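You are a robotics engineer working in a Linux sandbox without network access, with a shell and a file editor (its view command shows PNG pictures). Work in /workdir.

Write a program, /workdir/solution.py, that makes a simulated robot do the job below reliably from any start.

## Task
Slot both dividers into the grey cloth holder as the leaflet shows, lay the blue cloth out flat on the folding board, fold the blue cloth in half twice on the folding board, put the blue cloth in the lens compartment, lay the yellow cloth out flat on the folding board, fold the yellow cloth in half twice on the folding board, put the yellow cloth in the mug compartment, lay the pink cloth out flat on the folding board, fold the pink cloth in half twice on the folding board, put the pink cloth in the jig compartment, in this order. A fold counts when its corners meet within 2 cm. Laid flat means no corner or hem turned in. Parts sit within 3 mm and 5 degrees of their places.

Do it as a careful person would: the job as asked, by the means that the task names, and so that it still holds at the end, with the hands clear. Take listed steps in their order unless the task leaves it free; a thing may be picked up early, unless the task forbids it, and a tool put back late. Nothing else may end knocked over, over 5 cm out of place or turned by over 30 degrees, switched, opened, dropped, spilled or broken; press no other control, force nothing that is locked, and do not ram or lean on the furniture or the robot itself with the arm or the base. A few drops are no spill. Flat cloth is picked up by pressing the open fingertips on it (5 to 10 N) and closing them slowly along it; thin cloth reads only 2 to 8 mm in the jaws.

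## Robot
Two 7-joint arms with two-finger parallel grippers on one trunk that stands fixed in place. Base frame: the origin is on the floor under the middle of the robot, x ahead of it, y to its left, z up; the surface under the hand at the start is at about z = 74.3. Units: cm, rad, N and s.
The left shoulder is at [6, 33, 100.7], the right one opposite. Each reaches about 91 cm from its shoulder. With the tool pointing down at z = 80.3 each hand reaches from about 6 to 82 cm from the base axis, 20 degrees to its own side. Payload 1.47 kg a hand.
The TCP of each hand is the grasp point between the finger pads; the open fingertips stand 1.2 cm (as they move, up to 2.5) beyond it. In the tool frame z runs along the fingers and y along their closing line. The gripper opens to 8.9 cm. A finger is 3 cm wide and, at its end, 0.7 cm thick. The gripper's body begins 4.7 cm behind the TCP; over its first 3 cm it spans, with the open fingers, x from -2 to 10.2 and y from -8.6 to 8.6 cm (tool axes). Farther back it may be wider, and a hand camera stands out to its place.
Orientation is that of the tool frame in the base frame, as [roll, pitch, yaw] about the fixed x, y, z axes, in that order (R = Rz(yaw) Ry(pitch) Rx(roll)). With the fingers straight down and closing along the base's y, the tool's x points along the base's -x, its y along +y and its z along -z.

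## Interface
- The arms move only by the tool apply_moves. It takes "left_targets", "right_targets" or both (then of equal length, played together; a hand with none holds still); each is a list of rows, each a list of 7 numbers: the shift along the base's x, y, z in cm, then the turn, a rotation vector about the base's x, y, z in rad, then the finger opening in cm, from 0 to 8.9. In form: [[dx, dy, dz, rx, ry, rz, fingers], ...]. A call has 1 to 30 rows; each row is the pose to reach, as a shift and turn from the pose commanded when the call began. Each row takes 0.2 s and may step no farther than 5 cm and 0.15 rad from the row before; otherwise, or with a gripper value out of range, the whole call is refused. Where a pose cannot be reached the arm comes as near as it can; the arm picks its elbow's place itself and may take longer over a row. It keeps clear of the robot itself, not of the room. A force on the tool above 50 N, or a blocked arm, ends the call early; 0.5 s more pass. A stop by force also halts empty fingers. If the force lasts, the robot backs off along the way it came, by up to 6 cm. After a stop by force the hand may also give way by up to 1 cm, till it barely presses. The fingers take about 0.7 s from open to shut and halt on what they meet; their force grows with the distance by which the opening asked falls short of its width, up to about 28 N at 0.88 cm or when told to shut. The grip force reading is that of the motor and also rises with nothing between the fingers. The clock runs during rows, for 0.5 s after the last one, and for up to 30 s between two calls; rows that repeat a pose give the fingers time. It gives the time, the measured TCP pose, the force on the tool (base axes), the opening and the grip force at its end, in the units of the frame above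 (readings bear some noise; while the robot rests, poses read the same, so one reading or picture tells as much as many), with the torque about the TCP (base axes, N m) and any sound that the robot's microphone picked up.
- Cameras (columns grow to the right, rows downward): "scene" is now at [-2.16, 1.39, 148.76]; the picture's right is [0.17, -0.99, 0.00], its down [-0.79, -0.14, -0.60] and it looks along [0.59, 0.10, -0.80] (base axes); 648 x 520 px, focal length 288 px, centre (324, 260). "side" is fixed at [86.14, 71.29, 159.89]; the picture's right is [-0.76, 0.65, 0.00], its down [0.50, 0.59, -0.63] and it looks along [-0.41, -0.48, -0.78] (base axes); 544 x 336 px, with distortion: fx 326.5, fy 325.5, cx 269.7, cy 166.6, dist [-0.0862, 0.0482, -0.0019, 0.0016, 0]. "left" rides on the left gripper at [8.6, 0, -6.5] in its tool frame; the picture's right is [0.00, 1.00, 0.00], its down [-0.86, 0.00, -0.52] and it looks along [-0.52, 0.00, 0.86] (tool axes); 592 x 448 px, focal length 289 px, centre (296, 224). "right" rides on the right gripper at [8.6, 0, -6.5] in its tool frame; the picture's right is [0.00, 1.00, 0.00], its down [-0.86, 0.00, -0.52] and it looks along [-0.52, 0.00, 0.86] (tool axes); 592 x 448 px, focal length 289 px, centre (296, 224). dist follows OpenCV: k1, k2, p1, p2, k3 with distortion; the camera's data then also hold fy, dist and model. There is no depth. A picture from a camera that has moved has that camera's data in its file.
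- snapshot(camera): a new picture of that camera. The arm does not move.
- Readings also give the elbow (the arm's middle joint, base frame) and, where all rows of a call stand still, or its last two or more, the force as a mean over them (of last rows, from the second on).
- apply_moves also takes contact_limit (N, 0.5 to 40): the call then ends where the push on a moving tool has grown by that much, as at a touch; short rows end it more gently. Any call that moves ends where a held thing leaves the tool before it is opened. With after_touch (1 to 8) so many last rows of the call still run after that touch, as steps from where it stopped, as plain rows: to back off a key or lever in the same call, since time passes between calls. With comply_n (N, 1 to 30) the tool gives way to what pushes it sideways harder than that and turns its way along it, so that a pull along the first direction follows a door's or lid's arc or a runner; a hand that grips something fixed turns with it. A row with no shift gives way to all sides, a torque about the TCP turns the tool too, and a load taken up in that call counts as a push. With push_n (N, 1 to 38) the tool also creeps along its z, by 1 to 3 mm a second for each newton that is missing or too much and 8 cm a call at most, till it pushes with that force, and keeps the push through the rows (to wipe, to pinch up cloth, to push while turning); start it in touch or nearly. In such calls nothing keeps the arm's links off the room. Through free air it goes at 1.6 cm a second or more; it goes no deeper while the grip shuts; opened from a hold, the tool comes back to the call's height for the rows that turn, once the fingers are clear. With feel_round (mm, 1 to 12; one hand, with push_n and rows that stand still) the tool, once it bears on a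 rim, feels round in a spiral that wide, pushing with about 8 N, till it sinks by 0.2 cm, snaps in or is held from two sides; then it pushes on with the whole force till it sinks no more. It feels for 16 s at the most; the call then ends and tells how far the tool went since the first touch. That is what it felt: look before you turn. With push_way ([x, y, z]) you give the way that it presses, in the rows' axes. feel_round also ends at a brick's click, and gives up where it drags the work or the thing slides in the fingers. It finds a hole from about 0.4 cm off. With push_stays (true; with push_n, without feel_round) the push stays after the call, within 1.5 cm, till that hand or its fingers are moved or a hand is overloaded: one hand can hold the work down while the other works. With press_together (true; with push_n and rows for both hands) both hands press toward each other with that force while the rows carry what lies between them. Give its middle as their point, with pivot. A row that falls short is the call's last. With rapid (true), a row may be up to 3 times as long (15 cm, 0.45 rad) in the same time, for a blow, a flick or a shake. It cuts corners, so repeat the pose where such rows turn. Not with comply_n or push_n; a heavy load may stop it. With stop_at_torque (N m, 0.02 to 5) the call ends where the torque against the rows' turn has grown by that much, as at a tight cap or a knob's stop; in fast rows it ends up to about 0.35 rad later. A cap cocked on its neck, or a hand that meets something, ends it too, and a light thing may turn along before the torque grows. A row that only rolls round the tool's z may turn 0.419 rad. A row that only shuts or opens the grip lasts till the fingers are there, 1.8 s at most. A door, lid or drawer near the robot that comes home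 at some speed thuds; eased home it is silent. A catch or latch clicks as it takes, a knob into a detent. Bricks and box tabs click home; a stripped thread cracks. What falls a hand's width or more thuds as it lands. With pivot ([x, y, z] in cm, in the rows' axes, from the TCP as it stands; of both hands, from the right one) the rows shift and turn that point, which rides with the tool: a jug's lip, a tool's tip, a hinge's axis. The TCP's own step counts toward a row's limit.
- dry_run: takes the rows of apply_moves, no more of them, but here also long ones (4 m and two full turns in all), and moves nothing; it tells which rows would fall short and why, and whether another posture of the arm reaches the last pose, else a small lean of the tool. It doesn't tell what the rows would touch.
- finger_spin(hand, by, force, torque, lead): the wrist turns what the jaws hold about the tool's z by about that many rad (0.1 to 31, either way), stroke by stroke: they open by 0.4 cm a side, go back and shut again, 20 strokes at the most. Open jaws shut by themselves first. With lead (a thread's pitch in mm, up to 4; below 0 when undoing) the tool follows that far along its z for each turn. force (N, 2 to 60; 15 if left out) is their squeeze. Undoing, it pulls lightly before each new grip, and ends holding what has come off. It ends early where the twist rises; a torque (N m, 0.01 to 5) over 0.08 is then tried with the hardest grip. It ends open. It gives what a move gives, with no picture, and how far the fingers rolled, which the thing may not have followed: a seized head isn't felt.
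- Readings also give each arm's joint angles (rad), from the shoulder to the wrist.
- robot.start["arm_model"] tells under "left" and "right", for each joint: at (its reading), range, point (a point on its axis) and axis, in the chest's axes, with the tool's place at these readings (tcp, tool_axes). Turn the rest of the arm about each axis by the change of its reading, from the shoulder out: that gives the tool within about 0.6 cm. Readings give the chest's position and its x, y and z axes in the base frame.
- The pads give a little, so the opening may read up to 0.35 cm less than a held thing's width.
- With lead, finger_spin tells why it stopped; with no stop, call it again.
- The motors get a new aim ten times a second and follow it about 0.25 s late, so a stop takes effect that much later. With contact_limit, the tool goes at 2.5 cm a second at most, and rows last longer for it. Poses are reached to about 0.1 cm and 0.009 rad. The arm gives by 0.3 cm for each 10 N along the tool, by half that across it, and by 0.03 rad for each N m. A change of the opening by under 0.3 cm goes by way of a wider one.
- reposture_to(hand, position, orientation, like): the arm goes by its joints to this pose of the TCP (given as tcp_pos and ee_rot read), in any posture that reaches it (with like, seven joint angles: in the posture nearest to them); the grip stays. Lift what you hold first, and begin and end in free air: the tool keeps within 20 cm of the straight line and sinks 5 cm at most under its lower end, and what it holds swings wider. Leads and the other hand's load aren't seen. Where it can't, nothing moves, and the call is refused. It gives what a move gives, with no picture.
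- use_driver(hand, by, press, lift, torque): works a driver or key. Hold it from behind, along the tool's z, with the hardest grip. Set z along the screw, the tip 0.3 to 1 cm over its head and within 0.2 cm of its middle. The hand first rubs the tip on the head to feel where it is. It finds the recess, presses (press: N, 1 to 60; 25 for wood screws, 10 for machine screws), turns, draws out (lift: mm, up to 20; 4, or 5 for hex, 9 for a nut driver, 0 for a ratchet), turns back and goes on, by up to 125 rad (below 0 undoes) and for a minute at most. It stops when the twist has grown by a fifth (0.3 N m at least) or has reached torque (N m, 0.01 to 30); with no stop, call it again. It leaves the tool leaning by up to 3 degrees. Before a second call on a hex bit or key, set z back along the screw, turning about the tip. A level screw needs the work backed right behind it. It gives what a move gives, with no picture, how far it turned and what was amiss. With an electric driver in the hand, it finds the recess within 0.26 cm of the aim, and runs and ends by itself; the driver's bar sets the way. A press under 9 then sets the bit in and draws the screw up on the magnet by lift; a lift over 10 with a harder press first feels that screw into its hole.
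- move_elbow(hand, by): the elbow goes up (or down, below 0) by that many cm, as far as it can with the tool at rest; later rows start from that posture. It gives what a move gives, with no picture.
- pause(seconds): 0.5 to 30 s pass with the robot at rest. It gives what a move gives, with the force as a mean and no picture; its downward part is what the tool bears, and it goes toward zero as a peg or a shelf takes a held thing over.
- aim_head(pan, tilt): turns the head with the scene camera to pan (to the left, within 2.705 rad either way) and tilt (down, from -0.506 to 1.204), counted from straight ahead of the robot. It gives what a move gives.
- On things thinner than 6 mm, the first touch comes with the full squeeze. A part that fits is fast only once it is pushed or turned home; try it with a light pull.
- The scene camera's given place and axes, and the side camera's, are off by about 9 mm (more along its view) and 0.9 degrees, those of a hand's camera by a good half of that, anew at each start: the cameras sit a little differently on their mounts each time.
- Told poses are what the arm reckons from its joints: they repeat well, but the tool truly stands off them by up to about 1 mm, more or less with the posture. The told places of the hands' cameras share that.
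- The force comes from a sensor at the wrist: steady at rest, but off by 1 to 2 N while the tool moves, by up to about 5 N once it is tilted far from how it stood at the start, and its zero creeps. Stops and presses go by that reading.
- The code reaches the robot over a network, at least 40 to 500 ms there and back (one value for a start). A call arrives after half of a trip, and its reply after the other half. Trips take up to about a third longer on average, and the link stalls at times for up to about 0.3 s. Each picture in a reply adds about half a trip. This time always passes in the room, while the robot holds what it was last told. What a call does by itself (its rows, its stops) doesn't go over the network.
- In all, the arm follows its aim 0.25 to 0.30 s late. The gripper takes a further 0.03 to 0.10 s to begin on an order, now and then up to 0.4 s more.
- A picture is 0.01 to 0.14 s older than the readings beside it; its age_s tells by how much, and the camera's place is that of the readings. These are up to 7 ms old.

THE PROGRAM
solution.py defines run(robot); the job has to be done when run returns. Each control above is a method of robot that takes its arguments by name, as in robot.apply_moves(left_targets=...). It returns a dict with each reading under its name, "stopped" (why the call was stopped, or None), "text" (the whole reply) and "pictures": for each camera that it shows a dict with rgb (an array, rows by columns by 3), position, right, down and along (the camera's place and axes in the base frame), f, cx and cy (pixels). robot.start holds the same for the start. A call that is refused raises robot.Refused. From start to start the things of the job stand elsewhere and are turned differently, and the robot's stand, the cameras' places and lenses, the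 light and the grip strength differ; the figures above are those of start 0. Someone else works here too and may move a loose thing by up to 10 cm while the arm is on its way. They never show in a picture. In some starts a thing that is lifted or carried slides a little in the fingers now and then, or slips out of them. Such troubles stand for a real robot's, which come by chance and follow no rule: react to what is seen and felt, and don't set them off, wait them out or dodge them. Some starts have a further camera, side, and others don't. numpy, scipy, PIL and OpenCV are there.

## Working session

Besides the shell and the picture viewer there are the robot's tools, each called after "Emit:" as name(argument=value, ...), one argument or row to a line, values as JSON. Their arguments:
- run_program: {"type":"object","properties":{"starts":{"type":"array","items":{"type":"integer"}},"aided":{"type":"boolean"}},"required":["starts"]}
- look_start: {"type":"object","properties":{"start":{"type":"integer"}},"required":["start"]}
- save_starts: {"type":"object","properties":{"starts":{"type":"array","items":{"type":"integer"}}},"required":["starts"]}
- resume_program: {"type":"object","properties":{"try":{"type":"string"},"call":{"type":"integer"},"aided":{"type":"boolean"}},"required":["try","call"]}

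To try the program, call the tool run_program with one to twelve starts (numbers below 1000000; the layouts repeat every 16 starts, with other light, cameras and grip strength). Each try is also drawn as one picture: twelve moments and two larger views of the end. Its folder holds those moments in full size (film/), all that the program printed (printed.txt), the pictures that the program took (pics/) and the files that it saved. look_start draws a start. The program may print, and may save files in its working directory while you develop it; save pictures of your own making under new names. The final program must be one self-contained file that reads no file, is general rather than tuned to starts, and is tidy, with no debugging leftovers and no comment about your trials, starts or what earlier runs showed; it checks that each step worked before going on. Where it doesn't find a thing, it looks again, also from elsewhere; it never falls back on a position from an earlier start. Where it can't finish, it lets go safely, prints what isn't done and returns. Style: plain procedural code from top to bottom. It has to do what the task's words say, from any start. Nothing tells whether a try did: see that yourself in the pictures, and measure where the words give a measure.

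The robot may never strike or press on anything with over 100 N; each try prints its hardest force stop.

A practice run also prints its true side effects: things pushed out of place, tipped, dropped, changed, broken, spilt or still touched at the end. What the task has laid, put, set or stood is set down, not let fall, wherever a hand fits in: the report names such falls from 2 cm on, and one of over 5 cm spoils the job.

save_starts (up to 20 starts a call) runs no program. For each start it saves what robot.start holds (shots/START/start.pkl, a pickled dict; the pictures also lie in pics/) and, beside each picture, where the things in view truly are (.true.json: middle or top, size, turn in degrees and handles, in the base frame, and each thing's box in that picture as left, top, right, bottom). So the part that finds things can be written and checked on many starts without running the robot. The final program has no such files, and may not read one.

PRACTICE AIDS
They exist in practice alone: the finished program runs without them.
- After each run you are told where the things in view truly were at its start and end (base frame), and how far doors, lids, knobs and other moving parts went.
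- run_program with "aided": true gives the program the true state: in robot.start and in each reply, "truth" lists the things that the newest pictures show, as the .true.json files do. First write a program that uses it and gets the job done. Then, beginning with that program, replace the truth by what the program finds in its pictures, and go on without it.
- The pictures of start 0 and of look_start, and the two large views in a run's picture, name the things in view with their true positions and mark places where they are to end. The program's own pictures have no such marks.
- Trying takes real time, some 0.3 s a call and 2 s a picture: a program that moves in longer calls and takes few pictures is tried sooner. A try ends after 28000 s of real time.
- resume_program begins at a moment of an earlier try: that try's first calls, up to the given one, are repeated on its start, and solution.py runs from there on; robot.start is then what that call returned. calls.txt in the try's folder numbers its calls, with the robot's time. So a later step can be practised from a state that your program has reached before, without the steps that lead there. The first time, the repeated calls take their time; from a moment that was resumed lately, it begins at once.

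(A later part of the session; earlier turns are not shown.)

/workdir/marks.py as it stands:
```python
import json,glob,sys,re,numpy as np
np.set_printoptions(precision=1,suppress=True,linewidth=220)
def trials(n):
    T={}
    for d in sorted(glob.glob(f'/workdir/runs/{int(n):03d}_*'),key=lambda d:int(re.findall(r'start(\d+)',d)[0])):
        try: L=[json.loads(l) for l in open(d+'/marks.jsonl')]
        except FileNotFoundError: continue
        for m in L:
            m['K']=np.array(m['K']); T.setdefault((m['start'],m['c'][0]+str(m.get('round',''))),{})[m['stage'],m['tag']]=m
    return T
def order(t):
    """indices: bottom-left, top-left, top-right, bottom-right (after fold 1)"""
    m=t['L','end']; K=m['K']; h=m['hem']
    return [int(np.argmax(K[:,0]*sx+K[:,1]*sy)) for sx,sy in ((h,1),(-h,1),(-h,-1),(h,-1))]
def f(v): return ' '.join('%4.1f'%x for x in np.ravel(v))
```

```bash
cd /workdir && python3 st.py 51; python3 st.py 48; python3 st.py 50
```

```text
176b0 ftsststststs 0.98 F1 -1.5  1.1 | 1.5  1.6 z1.2 @885
176b1 sstsstststssts @1639
177b0 fs     0.99 F1 -0.4  0.2 | 1.0  1.1 z0.2 F2 -0.7  0.2 z1.1 D 1.0 S 1.0 (1.3) @746
177y0 fstst  0.98 F1  0.0 -0.2 | 0.4  0.8 z0.2 F2 -0.4  0.2 z0.5 D 0.7 S 0.6 (0.7) @1241
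177p0 fts    1.00 F1 -0.1  0.4 |-0.2  1.6 z0.2 F2  0.3  0.2 z1.1 D 2.8 @1618
178b0 fts    0.99 F1  0.2  0.5 | 0.1  1.3 z0.5 F2 -0.2  0.1 z1.7 D 0.8 S 0.8 (1.4) @507
178y0 ffsstsststttpts 0.97 F1  0.5  0.3 | 0.3  1.5 z0.5 F2 -1.2 -0.5 z0.5 D 1.7 @1594
179b0 fs     0.99 F1 -1.4  0.8 | 0.2  0.8 z0.7 @465
179b1 ssststs 0.99 F1 -0.1 -0.8 | 0.0  0.9 z0.8 F2 -0.6  0.6 z1.5 D 0.8 S 0.8 (1.2) @1232
179y0 ffssts 1.00 abort  6.1 12.9  5.1 -12.3 @1648
180b0 fs     1.00 F1  0.5 -0.4 | 0.5  1.0 z0.3 F2 -0.8 -0.2 z1.4 D 1.1 S 1.5 (1.7) @488
180y0 ftsststsstsststsstss @1634
181b0 fs     1.00 F1 -0.6 -0.4 | 0.3  0.8 z0.8 F2 -0.9  0.4 z1.0 D 2.6 @572
181b1 stsstsstsstsstss @1624
182b0 fts    0.99 F1 -1.2  1.3 | 0.0  1.9 z0.4 F2  0.1 -0.1 z1.3 D 2.1 @548
182b1 tsststsstsstsstssts 0.97 abort  6.3 13.3  5.7 -12.0 @1656
183b0 fts    0.99 F1 -0.6  0.7 |-0.1  1.4 z0.8 F2  0.6  0.0 z1.6 D 1.0 S 1.5 (1.7) @617
183y0 fss    0.97 F1  0.6  0.2 |-1.0  0.6 z0.7 F2 -1.0 -0.7 z1.2 D 3.1 @1112
183y1 s      0.98 F1 -0.3  0.4 | 1.8  0.6 z1.2 F2 -0.9  0.5 z0.7 D 1.6 S 2.2 (2.3) @1599
186b0 fs     0.99 F1 -0.1  0.2 | 0.8  1.3 z0.4 F2 -1.5  0.3 z1.3 D 1.5 S 1.1 (1.6) @579
186y0 fstssts 0.97 F1 -2.1 -0.1 | 0.4  0.2 z0.5 @1081
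186y1 st     0.98 F1 -0.9 -0.9 | 2.0 -1.1 z0.8 @1310
186y2 sts    0.97 F1  0.8 -0.2 |-1.3  0.2 z0.7 @1598
189b0 fts    0.99 F1 -1.3  1.4 | 0.4  1.9 z0.6 F2 -0.5  0.7 z1.5 D 2.5 @621
189b1 ttsttsts 0.97 F1 -1.3  0.9 | 1.9  0.6 z1.0 @1135
189b2 sstsss @1611
190b0 fts    1.00 F1 -0.6  0.8 |-0.3  1.0 z0.8 F2  0.5  0.1 z1.6 D 1.1 S 1.6 (1.6) @528
190y0 fs     0.98 F1 -0.9  1.5 | 0.6  2.2 z0.2 @744
190y1 s      0.99 F1 -0.3  0.1 | 1.0  0.7 z0.3 F2 -0.9  0.9 z1.2 D 1.3 S 1.2 (1.4) @1051
190p0 fts    0.99 abort  0.7 12.2  6.8 -13.1 @1270
190p1        1.00 F1  0.6  0.0 | 0.2  0.5 z0.4 F2 -0.3 -0.4 z0.8 D 1.0 S 0.8 (1.1) @1507
191b0 fts    1.00 F1  0.0  0.2 |-0.1  0.8 z0.3 F2  0.7 -0.2 z1.1 D 4.6 S 4.7 (4.7) @534
191y0 ffsststssts 0.98 F1 -0.8  1.2 | 1.4  2.0 z0.5 @1298
191y1 stss   @1596
128b0 fsssss @634
128y0 fststsst @1091
128p0 f      1.00 F1 -0.1  0.7 | 0.9  1.3 z0.4 F2 -0.2  0.3 z1.6 D 1.2 S 1.3 (1.4) @1398
130b0 fs     1.00 F1 -0.4 -1.1 |-0.7 -0.8 z0.7 F2 -1.5  0.7 z0.5 D 2.2 S 2.2 (2.2) @481
130y0 fst    0.98 F1 -0.2 -1.4 |-0.8 -1.2 z1.5 F2  0.2  1.3 z0.6 D 5.3 @751
130p0 fts    1.00 F1  0.5  0.2 | 0.2  0.5 z0.3 F2  0.0  0.0 z1.2 D 0.7 S 2.7 (2.9) @1117
131b0 ftsst  0.99 F1 -0.1 -1.3 |-1.3 -1.2 z0.6 F2 -0.8  0.1 z0.4 D 3.4 S 4.0 (4.0) @662
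131y0 ffststss @1087
131p0 fts    1.00 F1  0.3  0.1 |-0.2  0.5 z0.4 F2 -0.2 -0.9 z0.9 D 0.9 S 1.4 (1.6) @1479
132b0 fs     1.00 F1 -0.6  0.3 | 1.0  1.0 z0.3 F2 -0.4  0.3 z1.3 D 1.3 S 1.6 (1.6) @515
132y0 ffs    0.99 F1  0.1 -0.1 |-0.6  0.6 z0.5 F2  0.7 -0.2 z0.7 D 1.2 S 1.3 (1.3) @888
132p0 fts    1.00 abort  0.6 13.0  6.5 -12.8 @1113
132p1        1.00 F1  0.9 -0.4 | 0.3  0.1 z0.4 F2 -0.9 -1.1 z0.8 D 1.5 S 1.7 (2.0) @1397
133b0 fs     1.00 F1 -0.5 -0.1 | 0.8  0.2 z0.3 F2 -1.6 -0.2 z1.2 D 1.6 S 1.7 (1.8) @631
133y0 fsttsstt @1040
133p0 ftststs 0.98 abort  5.3  9.8  6.5 -12.2 @1561
135b0 fts    1.00 F1  0.0  0.9 | 0.7  1.4 z0.3 F2  1.1  0.5 z1.2 D 1.2 S 1.3 (1.7) @570
135y0 fsstsst @983
135p0 ftttpts 1.00 F1 -0.2  0.5 |-0.3  0.7 z0.5 F2  1.1 -0.2 z0.9 D 1.3 @1555
136b0 ft     0.98 F1  0.2  0.4 | 0.2  0.7 z0.3 F2 -0.4 -0.1 z1.1 D 0.8 S 0.7 (1.0) @589
136y0 fss    0.99 F1  0.3  0.3 |-0.1  1.0 z0.3 F2  0.3 -0.3 z0.5 D 0.4 S 1.4 (1.4) @1026
136p0 fts    0.99 F1 -0.7 -0.3 |-0.1  0.7 z0.9 F2  0.6  0.2 z1.3 D 1.1 S 1.2 (1.2) @1414
137b0 fs     1.00 F1 -0.2 -0.4 | 0.5  0.1 z0.3 F2 -0.6  0.0 z0.7 D 1.7 S 1.9 (2.0) @510
137y0 fs     0.99 F1 -0.1  0.2 | 0.4  0.8 z0.8 F2 -0.3  0.2 z1.2 D 0.9 S 0.7 (1.2) @834
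137p0 fts    1.00 F1  0.2 -0.3 |-0.3  0.3 z0.5 F2  0.2 -0.4 z0.9 D 0.8 S 0.7 (0.9) @1193
142b0 ftssts 1.00 abort  8.0  9.2  3.6 -14.2 @616
142y0 fts    0.98 F1  0.0  0.8 | 0.4  1.3 z0.3 F2  0.7  0.3 z0.6 D 0.8 S 1.1 (1.2) @1016
142p0 fts    1.00 abort  1.0 12.4  6.4 -13.4 @1229
142p1        1.00 F1  1.3 -0.1 | 0.4  0.4 z0.2 F2 -0.2 -0.8 z0.9 D 1.3 S 0.6 (0.8) @1469
160b0 fsts   0.98 F1 -0.5 -0.4 | 0.1  0.0 z0.6 @429
160b1 s      1.00 F1  1.2 -3.5 |-0.3  1.1 z0.8 @644
160b2 s      0.99 F1 -0.7  0.3 | 0.2  0.4 z0.4 F2 -0.2  0.6 z1.7 D 0.8 S 1.0 (1.9) @1021
160b3 tststss @1425
161b0 fts    1.00 F1 -0.5  0.5 | 0.0  0.6 z0.6 F2  0.9  0.2 z1.1 D 1.4 @415
161b1 tptsstststsststssts @1436
162b0 fs     1.00 F1 -0.2  0.0 | 0.6  0.5 z0.6 F2 -0.6  0.2 z1.6 D 1.7 S 3.0 (3.3) @489
162b1 sstsstsstsstss @1397
164b0 fs     1.00 F1  0.0  0.2 | 0.9  0.9 z0.2 @306
164b1 s      1.00 F1  0.4  0.4 | 0.2  0.8 z0.2 F2  1.7  0.9 z1.6 D 2.2 @622
164b2 ts     0.99 F1 -1.1  1.1 | 0.7  1.3 z0.3 F2  1.2  0.3 z1.2 D 2.3 S 2.4 (2.4) @1023
164b3 tssts  @1386
165b0 fs     1.00 F1 -0.3  0.6 | 1.1  1.0 z0.4 F2  0.1  1.4 z1.5 D 1.4 @402
165b1 tsssststsstssts @1462
166b0 fts    1.00 F1  0.0  0.3 | 0.2  0.7 z0.5 F2  0.2 -0.5 z1.1 D 1.8 S 1.8 (2.0) @528
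166b1 ttppststtssttss @1453
167b0 fts    0.98 F1  0.1  0.3 | 0.3  0.7 z0.5 @383
167b1 s      1.00 F1  0.3 -1.0 | 0.1 -0.6 z0.3 F2 -0.9 -0.1 z1.1 D 1.7 @730
167b2 tssts  0.99 F1 -0.4 -1.0 |-0.6 -0.9 z0.3 F2 -1.4  0.3 z1.4 D 2.2 S 2.8 (2.8) @1401
169b0 fs     1.00 F1 -0.9  0.0 |-0.1  0.4 z0.7 F2  0.0 -0.2 z0.7 D 1.4 @408
169b1 stts   0.98 F1  0.2  0.4 |-0.3  0.5 z0.5 @765
169b2 s      0.98 F1  0.2  0.0 | 0.8  0.5 z0.5 F2 -0.5  0.6 z0.8 D 2.6 @1043
169b3 tsststs @1462
170b0 fs     1.00 F1  0.1 -0.6 |-0.3 -0.3 z0.6 F2 -0.1  0.1 z0.3 D 2.8 @360
170b1 tssttssstsstssst @1398
173b0 fststststst 0.98 F1  0.6 -0.6 |-0.4  0.0 z0.5 @745
173b1 s      0.99 abort  4.3 13.0  3.3 -10.0 @922
173b2        0.99 F1  0.8 -0.4 |-0.1  0.7 z0.2 F2  1.3 -0.8 z1.3 D 2.3 S 2.2 (2.2) @1297
173b3 ts     @1399
174b0 fts    0.99 F1 -0.5  1.1 |-0.2  1.5 z0.5 F2  1.0 -0.2 z1.4 D 1.3 @398
174b1 tststssts 1.00 F1 -0.2  0.7 | 1.1  1.0 z0.7 @1008
174b2 s      0.99 F1  0.3  0.8 |-0.5  2.1 z1.1 @1218
174b3 sst    @1383
175b0 fts    0.99 F1 -0.1 -0.1 |-0.4  0.5 z0.4 F2  0.5 -0.1 z0.6 D 1.1 S 1.2 (1.3) @588
175b1 tstss  0.97 F1 -0.3 -0.1 |-0.6  0.2 z0.8 @1097
175b2 s      1.00 F1 -1.0 -0.1 | 0.1  1.0 z0.6 F2 -0.1  0.2 z1.0 D 1.1 @1397
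```

```bash
cd /workdir && cat src/00_head.py src/10_motion.py src/20_camera.py
```

```text
"""Slot two dividers into the cloth holder, then lay out, fold and stow three cloths.

A hand pose is the vector (x, y, z, yaw, lean x, lean y, opening): the place of the shut
fingertips, the direction in which the hand camera stands out, the angle by which the
fingers point away from straight down, and the finger opening. Units are cm, rad and N.
"""
import contextlib
import itertools

import cv2
import numpy as np
from scipy.ndimage import gaussian_filter1d, maximum_filter1d
from scipy.optimize import least_squares
from scipy.spatial.transform import Rotation

# The robot.
HANDS = ("left", "right")
SIDE = {"left": 1, "right": -1}
OTHER = {"left": "right", "right": "left"}
TIP = 2.45              # shut fingertips beyond the TCP
WIDE = 8.9              # full finger opening
FINGER = 3.0            # width of a finger
FINGER_LINK = 5.5       # the fingers swing on links this long, and so draw back as they open
HAND_LENGTH = 27.15     # fingertips to wrist, along the tool
WRIST_OFFSET = 7.6      # tool axis to wrist
ARM_LENGTH = 64.9       # shoulder to wrist, stretched
HANDS_APART = 13.0      # least distance between the shut hands
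PLATFORM = 16.1         # front edge of the plate that the arms stand on
DOWN = [0, 0, -1]
UP = np.array([0, 0, 1])
CAMERA_AT = np.array([8.6, 0.0, -6.5 - TIP])    # from the fingertips, in tool axes

# The things.
WORK_LEVEL = 74.3       # rough height of the work surface, till it has been touched
BOARD = 32.0
BOARD_THICK = 0.3
CLOTH = 26.0
GRID = 13.23            # spacing of the white lines on the folding board
HOLDER = 34.2
HOLDER_FLOOR = 0.1      # above the top of the board
DIVIDER_LENGTH = 33.8
DIVIDER_THICK = 0.4
DIVIDER_HEIGHT = 4.5
BITE = 4.7              # from a cloth's edge to the inner finger, for a pinch
INSET = 1.6             # from the other edge to the middle of the fingers
HANG = 23.0             # of a cloth, below the fingers that hold its hem
SCOOP_ROLL = 0.62       # of the hand that grips a cloth at the table's edge
SCOOP_DEPTH = {2: 2.7, 4: 3.2}      # from the cloth's edge to those fingertips, by its layers
CREEP = 0.45            # of the inner layers towards the open end, as a strip is folded
FLAP = 0.4              # how much farther than that the edge falls when it is turned over and let go
DIP = 0.11              # tilt at which a divider's first end goes into its slot
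SLOTS = {"green": np.pi / 2, "orange": 0.0}     # in the leaflet's order, as yaw in the holder
NOTCH = {"green": 1, "orange": -1}              # up or down
SEARCH_PLACES = [(0, 0, 0), (0, 32, 0), (20, 32, 0), (0, 55, 0), (0, -37, 0), (20, 0, 0)]       # round the board
LABELS = {"blue": (-8.6, 8.6, 0), "yellow": (-8.6, -8.6, 0), "pink": (8.6, 8.6, 0)}
HUES = {"blue": (214, 22), "yellow": (46, 15), "pink": (350, 22), "green": (137, 28), "orange": (21, 10)}
TINTS = {"blue": (-1, 0, 1), "yellow": (0.4, 0.6, -1.2), "pink": (1, -1.5, 0.5)}      # weights of red, green, blue


class Unfinished(Exception):
    """A step of the job could not be completed."""


# ---------------------------------------------------------------- geometry

def unit(v):
    return np.asarray(v, float) / max(np.linalg.norm(v), 1e-9)


def heading(angle):
    return np.array([np.cos(angle), np.sin(angle)])


def bearing(v):
    return np.arctan2(v[1], v[0])


def wrapped(angle, near=0.0, period=2 * np.pi):
    return near + (angle - near + period / 2) % period - period / 2


def from_frame(frame, points):
    """Base coordinates of points given in a level frame (x, y, z, yaw)."""
    return Rotation.from_euler("z", frame[3]).apply(np.array(points, float)) + frame[:3]


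def into_frame(frame, points):
    return Rotation.from_euler("z", -frame[3]).apply(np.array(points, float) - frame[:3])


def pose(xy, z, yaw, lean=(0.0, 0.0), opening=0.0):
    return np.array([xy[0], xy[1], z, yaw, lean[0], lean[1], opening], float)


def changed(q, xy=None, z=None, yaw=None, lean=None, opening=None, by=None):
    q = np.array(q, float)
    for where, value in ((slice(0, 2), xy), (2, z), (3, yaw), (slice(4, 6), lean), (6, opening)):
        if value is not None:
            q[where] = value
    if by is not None:
        q[:len(by)] += by
    return q


def tool_axes(q):
    turn = Rotation.from_rotvec([q[5], -q[4], 0]) * Rotation.from_euler("z", q[3])
    return turn.as_matrix() * [1, -1, -1]


def pose_of(tip, axes, near_yaw, opening):
    down = axes[:, 2]
    lean = unit(down[:2]) * np.arctan2(np.hypot(*down[:2]), -down[2])
    out = Rotation.from_rotvec([-lean[1], lean[0], 0]).apply(axes[:, 0].copy())
    return pose(tip, tip[2], wrapped(bearing(out), near_yaw), lean, opening)


def swung(q, pivot, turn):
    """A pose, turned about a point by a rotation vector."""
    rotation = Rotation.from_rotvec(turn)
    return pose_of(pivot + rotation.apply(q[:3] - pivot), rotation.as_matrix() @ tool_axes(q), q[3] + turn[2], q[6])


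def drawn_back(opening):
    """How much shorter the fingers are at an opening than at their longest."""
    return FINGER_LINK - np.sqrt(FINGER_LINK ** 2 - (opening / 2 - 0.9) ** 2)


# ---------------------------------------------------------------- moving

def connect(robot):
    """The record of all that is known of the robot and the things."""
    start = robot.start
    job = {"robot": robot, "pose": {}, "aim": {}, "shoulder": {}, "mount": {}, "slotted": 0}
    job["opening"] = {h: min(start[h + "_opening"], WIDE) for h in HANDS}
    for hand in HANDS:
        joint = np.array(start["arm_model"][hand]["point"][0])
        job["shoulder"][hand] = start["chest position"] + joint @ np.array(start["chest axes"])
    take_readings(job, start)
    return job


def take_readings(job, reply):
    job["reply"] = reply
    for hand in HANDS:
        axes = Rotation.from_euler("xyz", reply[hand + "_ee_rot"]).as_matrix()
        tip = reply[hand + "_tcp_pos"] + TIP * axes[:, 2]
        near = azimuth(job, hand, tip) + SIDE[hand] * reply[hand + "_joint angles"][6]
        job["pose"][hand] = pose_of(tip, axes, near, job["opening"][hand])
    return reply


def azimuth(job, hand, point):
    """Direction from the shoulder to a point: the yaw at which the wrist is in mid range."""
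    return bearing(np.asarray(point)[:2] - job["shoulder"][hand][:2])


def stretch(job, hand, q):
    """Distance from the shoulder to the wrist at a pose."""
    down = tool_axes(q)[:, 2]
    span = q[:3] - HAND_LENGTH * down - job["shoulder"][hand]
    along = span @ down
    return np.hypot(along, np.linalg.norm(span - along * down) - WRIST_OFFSET)


def within_reach(job, hand, q):
    """The pose, leaning no more than the arm needs to get there."""
    q = np.array(q, float)
    for _ in range(25):
        if stretch(job, hand, q) < ARM_LENGTH - 2.5:
            break
        q[4:6] += 0.03 * heading(azimuth(job, hand, q))
    return q


def fell_short(reply):
    return bool(reply["stopped"]) or "out of reach" in reply["text"]


def send(job, rows, **options):
    for hand in rows:
        job["opening"][hand] = rows[hand][-1][6]
        job["aim"].pop(hand, None)
    targets = {h + "_targets": np.array(rows[h], float).tolist() for h in rows}
    return take_readings(job, job["robot"].apply_moves(**targets, **options))


def row_between(start, end):
    first, last = tool_axes(start), tool_axes(end)
    shift = end[:3] - start[:3] - TIP * (last - first)[:, 2]
    return [*shift, *Rotation.from_matrix(last @ first.T).as_rotvec(), np.clip(end[6], 0, WIDE)]


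def commanded(job, hand):
    """The pose that the hand was last told to take, as far as that is known."""
    return job["aim"].get(hand, job["pose"][hand])


def move(job, ways, step=4.3, turn=0.13, hold=0, **options):
    """Take each hand through its poses, in time with the other. True if it got to the end."""
    ways = {h: np.vstack([commanded(job, h), way]) for h, way in ways.items()}
    legs = np.diff(np.array(list(ways.values())), axis=1)
    counts = np.maximum(np.linalg.norm(legs[..., :3], axis=2) / step,
                        np.linalg.norm(legs[..., 3:6], axis=2) / turn).max(axis=0)
    times = [i + k / n for i, n in enumerate(counts.astype(int) + 1) for k in range(1, n + 1)]
    times += times[-1:] * hold
    for part in np.array_split(times, (len(times) + 29) // 30):
        poses = {h: np.transpose([np.interp(part, range(len(way)), c) for c in way.T]) for h, way in ways.items()}
        rows = {h: [row_between(commanded(job, h), q) for q in poses[h]] for h in ways}
        if fell_short(send(job, rows, **options)):
            return False
        for hand in ways:
            lag = job["pose"][hand] - poses[hand][-1]
            if np.abs(lag[:3]).max() < 0.25 and np.abs(lag[3:6]).max() < 0.025:
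                job["aim"][hand] = poses[hand][-1] + 0.4 * lag
    return True


def set_fingers(job, hands, opening, rows=1, **options):
    """Open or shut the fingers evenly over some rows, with the arms at rest."""
    steps = {h: np.linspace(job["opening"][h], opening, rows + 1)[1:] for h in hands}
    return send(job, {h: [[0] * 6 + [w] for w in steps[h]] for h in hands}, **options)


def touch_down(job, hand, lowest, force=3.0, step=0.25):
    """Lower the hand till it meets something. The fingertips' height then, or None."""
    if move(job, {hand: changed(commanded(job, hand), z=lowest)}, step=step, contact_limit=force):
        return None
    return job["pose"][hand][2]


def rise(job, hands, z, **options):
    move(job, {h: changed(commanded(job, h), z=max(z, job["pose"][h][2])) for h in hands}, **options)


def untwist(job, hand):
    """Bring an arm that has wound itself up back to its plain posture, with the hand where it is."""
    joints = job["reply"][hand + "_joint angles"]
    if abs(joints[2]) > 1.2 or abs(joints[4]) > 1.2:
        q = job["pose"][hand]
        ahead = azimuth(job, hand, q)
        like = [ahead, 0, 0, joints[3], 0, abs(joints[5]), SIDE[hand] * (q[3] - ahead)]
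        with contextlib.suppress(job["robot"].Refused):
            take_readings(job, job["robot"].reposture_to(
                hand=hand, position=job["reply"][hand + "_tcp_pos"], orientation=job["reply"][hand + "_ee_rot"],
                like=[float(angle) for angle in like]))
            job["aim"].pop(hand, None)


# ---------------------------------------------------------------- seeing

def photo(job, camera):
    return dict(job["robot"].snapshot(camera=camera)["pictures"][camera], camera=camera)


def mounted(picture, mounts):
    """The picture with its camera's place and axes corrected for how it sits on its mount."""
    mount = mounts.get(picture["camera"], np.zeros(6))
    axes = np.column_stack([picture["right"], picture["down"], picture["along"]])
    return dict(picture, eye=picture["position"] + axes @ mount[:3],
                axes=axes @ Rotation.from_rotvec(mount[3:6]).as_matrix())


def look(job, camera):
    return mounted(photo(job, camera), job["mount"])


def project(view, points):
    local = (np.asarray(points, float) - view["eye"]) @ view["axes"]
    return local[..., :2] / np.maximum(local[..., 2:], 1e-3) * view["f"] + [view["cx"], view["cy"]] - 0.5


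def rays(view, pixels):
    flat = (np.asarray(pixels, float) + 0.5 - [view["cx"], view["cy"]]) / view["f"]
    return np.concatenate([flat, np.ones_like(flat[..., :1])], axis=-1) @ view["axes"].T


def on_level(view, pixels, z):
    way = rays(view, pixels)
    return view["eye"] + way * (z - view["eye"][2]) / way[..., 2:]


def in_picture(view, pixels, margin=2):
    size = np.array(view["rgb"].shape[1::-1])
    return np.all((pixels >= margin) & (pixels <= size - 1 - margin), axis=-1)


def level_grid(low, high, z, per_cm):
    """Points of a level rectangle, with x along the columns and y along the rows."""
    xs, ys = np.meshgrid(*(np.arange(a, b, 1 / per_cm) for a, b in zip(low, high)))
    return np.dstack([xs, ys, np.full_like(xs, z)])


def resample(view, image, points):
    """What an image of this view shows at a grid of points, and which of them it shows."""
    pixels = np.clip(project(view, points), -9, 9999).astype(np.float32)
    return cv2.remap(image, pixels[..., 0], pixels[..., 1], cv2.INTER_LINEAR), in_picture(view, pixels)


def viewing_pose(job, hand, target, height, yaw, slant):
    """A pose whose camera looks down on the target past the open fingers, as steeply as it can."""
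    target = np.asarray(target, float)[:3]
    outward = heading(azimuth(job, hand, target))
    for more in np.arange(0, 0.8, 0.04):
        q = pose((0, 0), 0, yaw, 0.33 * heading(yaw) + slant + more * outward, WIDE)
        axes = tool_axes(q)
        q[:3] = target - axes @ (height * np.array([-np.sin(0.33), 0, np.cos(0.33)]) + CAMERA_AT)
        if stretch(job, hand, q) < ARM_LENGTH - 3:
            break
    return q


def look_at(job, hand, target, height=34.0, yaw=None, slant=(0.0, 0.0)):
    ahead = azimuth(job, hand, target)
    yaw = ahead if yaw is None else wrapped(yaw, ahead)
    move(job, {hand: viewing_pose(job, hand, target, height, yaw, slant)}, hold=2)
    return look(job, hand)


def colourfulness(view, colour):
    """Per pixel, the saturation if the hue is that of the named colour, and else zero."""
    hue, spread = HUES[colour]
    hsv = cv2.cvtColor(cv2.GaussianBlur(view["rgb"].astype(np.float32), (0, 0), 0.7), cv2.COLOR_RGB2HSV)
    near = np.abs(wrapped(hsv[..., 0], hue, 360) - hue) < spread
    return hsv[..., 1] * near * (hsv[..., 2] > 20)


def patches(mask, least):
    """Outlines of a mask's patches of at least so many pixels, the largest first."""
    found = cv2.findContours(mask.astype(np.uint8), cv2.RETR_EXTERNAL, cv2.CHAIN_APPROX_NONE)[0]
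    return sorted((c[:, 0] for c in found if cv2.contourArea(c) >= least), key=cv2.contourArea, reverse=True)


def middle_of(outline):
    moments = cv2.moments(np.asarray(outline, np.float32))
    return np.array([moments["m10"], moments["m01"]]) / moments["m00"]
```

```bash
cd /workdir && cat src/45_outline.py; cat src/99_run.py
```

```text
# ---------------------------------------------------------------- the shape of a cloth

def cross(a, b):
    return a[..., 0] * b[..., 1] - a[..., 1] * b[..., 0]


def area_of(outline):
    return cross(outline, np.roll(outline, -1, axis=0)).sum() / 2


def depth_in(outline, point):
    """How far a point lies inside an outline; below zero outside."""
    return cv2.pointPolygonTest(outline.astype(np.float32), (float(point[0]), float(point[1])), True)


def blurred_within(image, part, blur):
    """The image, blurred with no regard to what lies outside a part of it."""
    return cv2.GaussianBlur(image * part, (0, 0), blur) / (cv2.GaussianBlur(part, (0, 0), blur) + 1e-4)


def cloth_share(view, colour):
    """Per pixel, the part of it that is covered by something of the cloth's colour."""
    sure = colourfulness(view, colour) > (0.45 if colour == "yellow" else 0.25)
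    sure = cv2.morphologyEx(sure.astype(np.uint8), cv2.MORPH_OPEN, np.ones((3, 3)))
    tint = cv2.GaussianBlur(view["rgb"].astype(np.float32), (0, 0), 0.6) @ np.float32(TINTS[colour])
    inner, outer = cv2.erode(sure, np.ones((5, 5))), 1 - cv2.dilate(sure, np.ones((7, 7)))
    high, low = (blurred_within(tint, np.float32(part), 2.5) for part in (inner, outer))
    share = np.clip((tint - low) / np.maximum(high - low, 12), 0, 1)
    return np.where(inner | outer, inner, share).astype(np.float32)


def evenly_spaced(outline):
    """The outline, smoothed, running anticlockwise, with a point every millimetre."""
    outline = gaussian_filter1d(outline[::int(np.sign(area_of(outline)))], 1.5, axis=0, mode="wrap")
    closed = np.vstack([outline, outline[:1]])
    run = np.append(0, np.cumsum(np.linalg.norm(np.diff(closed, axis=0), axis=1)))
    return np.transpose([np.interp(np.arange(0, run[-1], 0.1), run, c) for c in closed.T])


def cloth_outline(view, colour, z):
    """The outline of the cloth as if it lay at this height, or None. Labels and table legs are too slim for it."""
    share = cloth_share(view, colour)
    points = level_grid((5, -110), (110, 100), z, 2)
    covered = (resample(view, share, points)[0] > 0.5).astype(np.uint8)
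    depth = cv2.distanceTransform(covered, cv2.DIST_L2, 5) / 2
    if depth.max() < 3.3:
        return None
    parts = cv2.connectedComponents(covered)[1]
    rough = points[(parts == parts.flat[depth.argmax()]) & (depth > 2.2), :2]
    fine = level_grid(rough.min(axis=0) - 8, rough.max(axis=0) + 8, z, 10)
    outline = patches(resample(view, share, fine)[0] > 0.5, 0)[0]
    return evenly_spaced(fine[outline[:, 1], outline[:, 0], :2])


def fitted_line(points):
    """A point on the best line through these points, its direction along them, and their scatter."""
    middle = points.mean(axis=0)
    way = np.linalg.svd(points - middle, full_matrices=False)[2][0]
    way *= np.sign((points[-1] - points[0]) @ way)
    return middle, way, np.std(cross(points - middle, way))


def stretch_of(outline, first, last):
    return outline.take(range(first, last if last > first else last + len(outline)), axis=0, mode="wrap")


def corners_of(outline):
    """The outline's corners in turn. Their flaw is 0 if sharp and square, and about 1 if doubtful."""
    before, after = outline - np.roll(outline, 25, axis=0), np.roll(outline, -25, axis=0) - outline
    bend = gaussian_filter1d(np.arctan2(cross(before, after), (before * after).sum(axis=1)), 2, mode="wrap")
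    found = []
    for i in np.flatnonzero((bend > 0.5) & (bend == maximum_filter1d(bend, 51, mode="wrap"))):
        a, into, rough_a = fitted_line(stretch_of(outline, i - 55, i - 10))
        b, out, rough_b = fitted_line(stretch_of(outline, i + 10, i + 55))
        place = a + into * cross(b - a, out) / max(cross(into, out), 0.3)
        blunt = np.linalg.norm(stretch_of(outline, i - 15, i + 15) - place, axis=1).min()
        askew = np.arctan2(cross(into, out), into @ out) - np.pi / 2
        flaw = np.linalg.norm([askew / 0.6, blunt / 1.2, rough_a / 0.35, rough_b / 0.35])
        found.append({"index": i, "place": place if blunt < 0.7 else outline[i], "flaw": min(flaw, 1.5)})
    return found


def edges_of(outline):
    """The long stretches between two corners, with a flaw that is low for a whole edge of the cloth."""
    found = []
    for first, last in itertools.permutations(corners_of(outline), 2):
        chord = last["place"] - first["place"]
        between = stretch_of(outline, first["index"], last["index"])
        bulge = np.abs(cross(between - first["place"], unit(chord))).max()
        spare = np.linalg.norm(chord) - CLOTH
        misfit = spare / 1.5 if spare > 0 else min(-spare / 5, 0.7 - spare / 15)
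        if HANDS_APART + 3 < np.linalg.norm(chord) and bulge < 6:
            found.append({"ends": (first["place"], last["place"]), "span": np.linalg.norm(chord),
                          "length": min(max(len(between) / 10, CLOTH + spare), CLOTH + spare + 2, CLOTH),
                          "flaw": np.linalg.norm([first["flaw"], last["flaw"], bulge / 3, misfit])})
    return found


def quadrangle(outline):
    """The four-sided figure that fits an outline: its corners, anticlockwise."""
    box = cv2.boxPoints(cv2.minAreaRect(outline.astype(np.float32)))
    ends = sorted(np.linalg.norm(outline - corner, axis=1).argmin() for corner in box)
    sides = [stretch_of(outline, first, last) for first, last in zip(ends, np.roll(ends, -1))]
    found = []
    for before, after in zip(sides[-1:] + sides[:-1], sides):
        (a, into, _), (b, out, _) = fitted_line(before[-70:][:62]), fitted_line(after[:70][-62:])
        found.append(a + into * cross(b - a, out) / max(cross(into, out), 0.3))
    return np.array(found)


def edge_towards(figure, direction):
    """The figure's corners, beginning with the two of the side that faces a direction."""
    middles = (figure + np.roll(figure, -1, axis=0)) / 2 - figure.mean(axis=0)
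    return np.roll(figure, -np.argmax([unit(middle) @ heading(direction) for middle in middles]), axis=0)


def side_lengths(figure):
    return np.linalg.norm(np.roll(figure, -1, axis=0) - figure, axis=1)


def fills(outline, sides, slack):
    """True if the outline is that of a rectangle with these two sides, or one that is shorter by up to the slack."""
    figure = quadrangle(outline)
    missing = max(-depth_in(outline, corner) for corner in figure)
    spare = np.sort(side_lengths(figure)) - np.repeat(sorted(sides), 2)
    return (area_of(outline) > np.prod(np.subtract(sides, 0.58 * slack)) and missing < slack / 2
            and -slack < spare.min() and spare.max() < slack / 2)


def lies_flat(outline, leeway=0.0):
    """True if the outline is that of the whole cloth, with no corner or hem turned in."""
    box = cv2.boxPoints(cv2.minAreaRect(outline.astype(np.float32)))
    diagonals = [unit(corner - box.mean(axis=0)) for corner in box]
    tips = np.array([outline[(outline @ way).argmax()] for way in diagonals])
    blunt = max(np.ptp(cross(outline[(tip - outline) @ way < 1], way)) for tip, way in zip(tips, diagonals))
    return (area_of(outline) > (0.925 - 0.02 * leeway) * CLOTH ** 2 and blunt < 3.4 + 0.6 * leeway
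            and side_lengths(tips).min() > CLOTH - 2.1 - 0.7 * leeway)


def layer_corners(view, colour, place, outward):
    """The corners that show of a folded cloth's layers, near a place where they point in a direction.

    Those that stick out are tips of the outline. That of the top layer is where two edges meet that shade what is below."""
    points = level_grid(place[:2] - 8, place[:2] + 8, place[2], 15)
    covered = np.float32(resample(view, cloth_share(view, colour), points)[0] > 0.5)
    inner = cv2.erode(covered, np.ones((3, 3)))
    light = resample(view, np.log(view["rgb"].astype(np.float32).max(axis=2) + 5), points)[0]
    steps, rim = (np.dstack(np.gradient(image)[::-1]) for image in (
        blurred_within(light, inner, 1.2) - blurred_within(light, inner, 3.5), cv2.GaussianBlur(covered, (0, 0), 1.2)))
    grain = np.median(np.append(np.abs(steps[inner > 0]), 0))
    edges = steps * inner[..., None] / max(0.006, 3.4 * grain) + 6 * rim
    arms = np.zeros((2, *light.shape))
    for (arm, side), askew in itertools.product(zip(arms, (1, -1)), np.linspace(-0.4, 0.4, 13)):
        facing, line = outward + side * np.pi / 4 + askew, np.zeros((101, 101), np.float32)
        cv2.line(line, (50, 50), np.int32(50.5 + 49 * heading(facing + side * np.pi / 2)), 1)
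        np.maximum(arm, cv2.filter2D(np.clip(-edges @ heading(facing), 0, 1), -1, line / line.sum()), out=arm)
    disc = cv2.getStructuringElement(cv2.MORPH_ELLIPSE, (15, 15))
    near = np.linalg.norm(points - place, axis=2) < 4.5

    def peaks(image, least):
        return points[near & (image > least) & (image == cv2.dilate(image, np.ones((7, 7)))), :2]

    squares = sorted(peaks(cv2.GaussianBlur(arms.min(axis=0), (0, 0), 1.2), 0.65), key=lambda p: p @ heading(outward))
    return [*squares[:1], *peaks(covered * cv2.filter2D(1 - covered, -1, disc / disc.sum()), 0.6)]


def gap_between(corners):
    """How far the farthest two of these corners lie apart."""
    return max((np.linalg.norm(a - b) for a in corners for b in corners), default=CLOTH)


# ---------------------------------------------------------------- the job

def put_away(job, colour):
    """Lay a cloth out, fold it twice and stow it. After a step that did not come out well, begin it anew."""
    place = None
    for attempt in range(8):
        DBG["round"] = attempt; variants(job, colour, attempt); stage("L", colour)  #D
        outline = lay_out(job, colour, place)
        place = job["board"][:2]
        stage("F1", colour)  #D
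        outline = fold_once(job, colour, outline, attempt)
        stage("F2", colour)  #D
        if outline is not None:
            outline = fold_again(job, colour, outline, attempt)
        stage("S", colour)  #D
        if outline is not None and stow(job, colour, outline):
            return
    raise Unfinished("its folds would not come out well")


def let_all_go(job):
    """Set down whatever a hand still holds, open the fingers and take the hands up."""
    for hand in HANDS:
        if job["opening"][hand] == 0 and job["reply"][hand + "_opening"] > 0.02:
            touch_down(job, hand, WORK_LEVEL + 1.5, step=0.5)
        set_fingers(job, [hand], min(job["reply"][hand + "_opening"] + 2, WIDE), 3)
        rise(job, [hand], WORK_LEVEL + 20, step=2)


def run(robot):
    job = connect(robot)
    steps = [(f"slot the {colour} divider", slot_divider, colour) for colour in SLOTS]
    steps += [(f"lay out, fold and stow the {colour} cloth", put_away, colour) for colour in LABELS]
    try:
        survey(job)
        while steps:
            _, step, colour = steps[0]
            step(job, colour)
            steps.pop(0)
        park(job)
    except (Unfinished, robot.Refused) as trouble:
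        log("@FAIL", trouble)  #D
        let_all_go(job)
        print(f"Stopped, as {trouble}. Not done: " + "; ".join(text for text, _, _ in steps))
```

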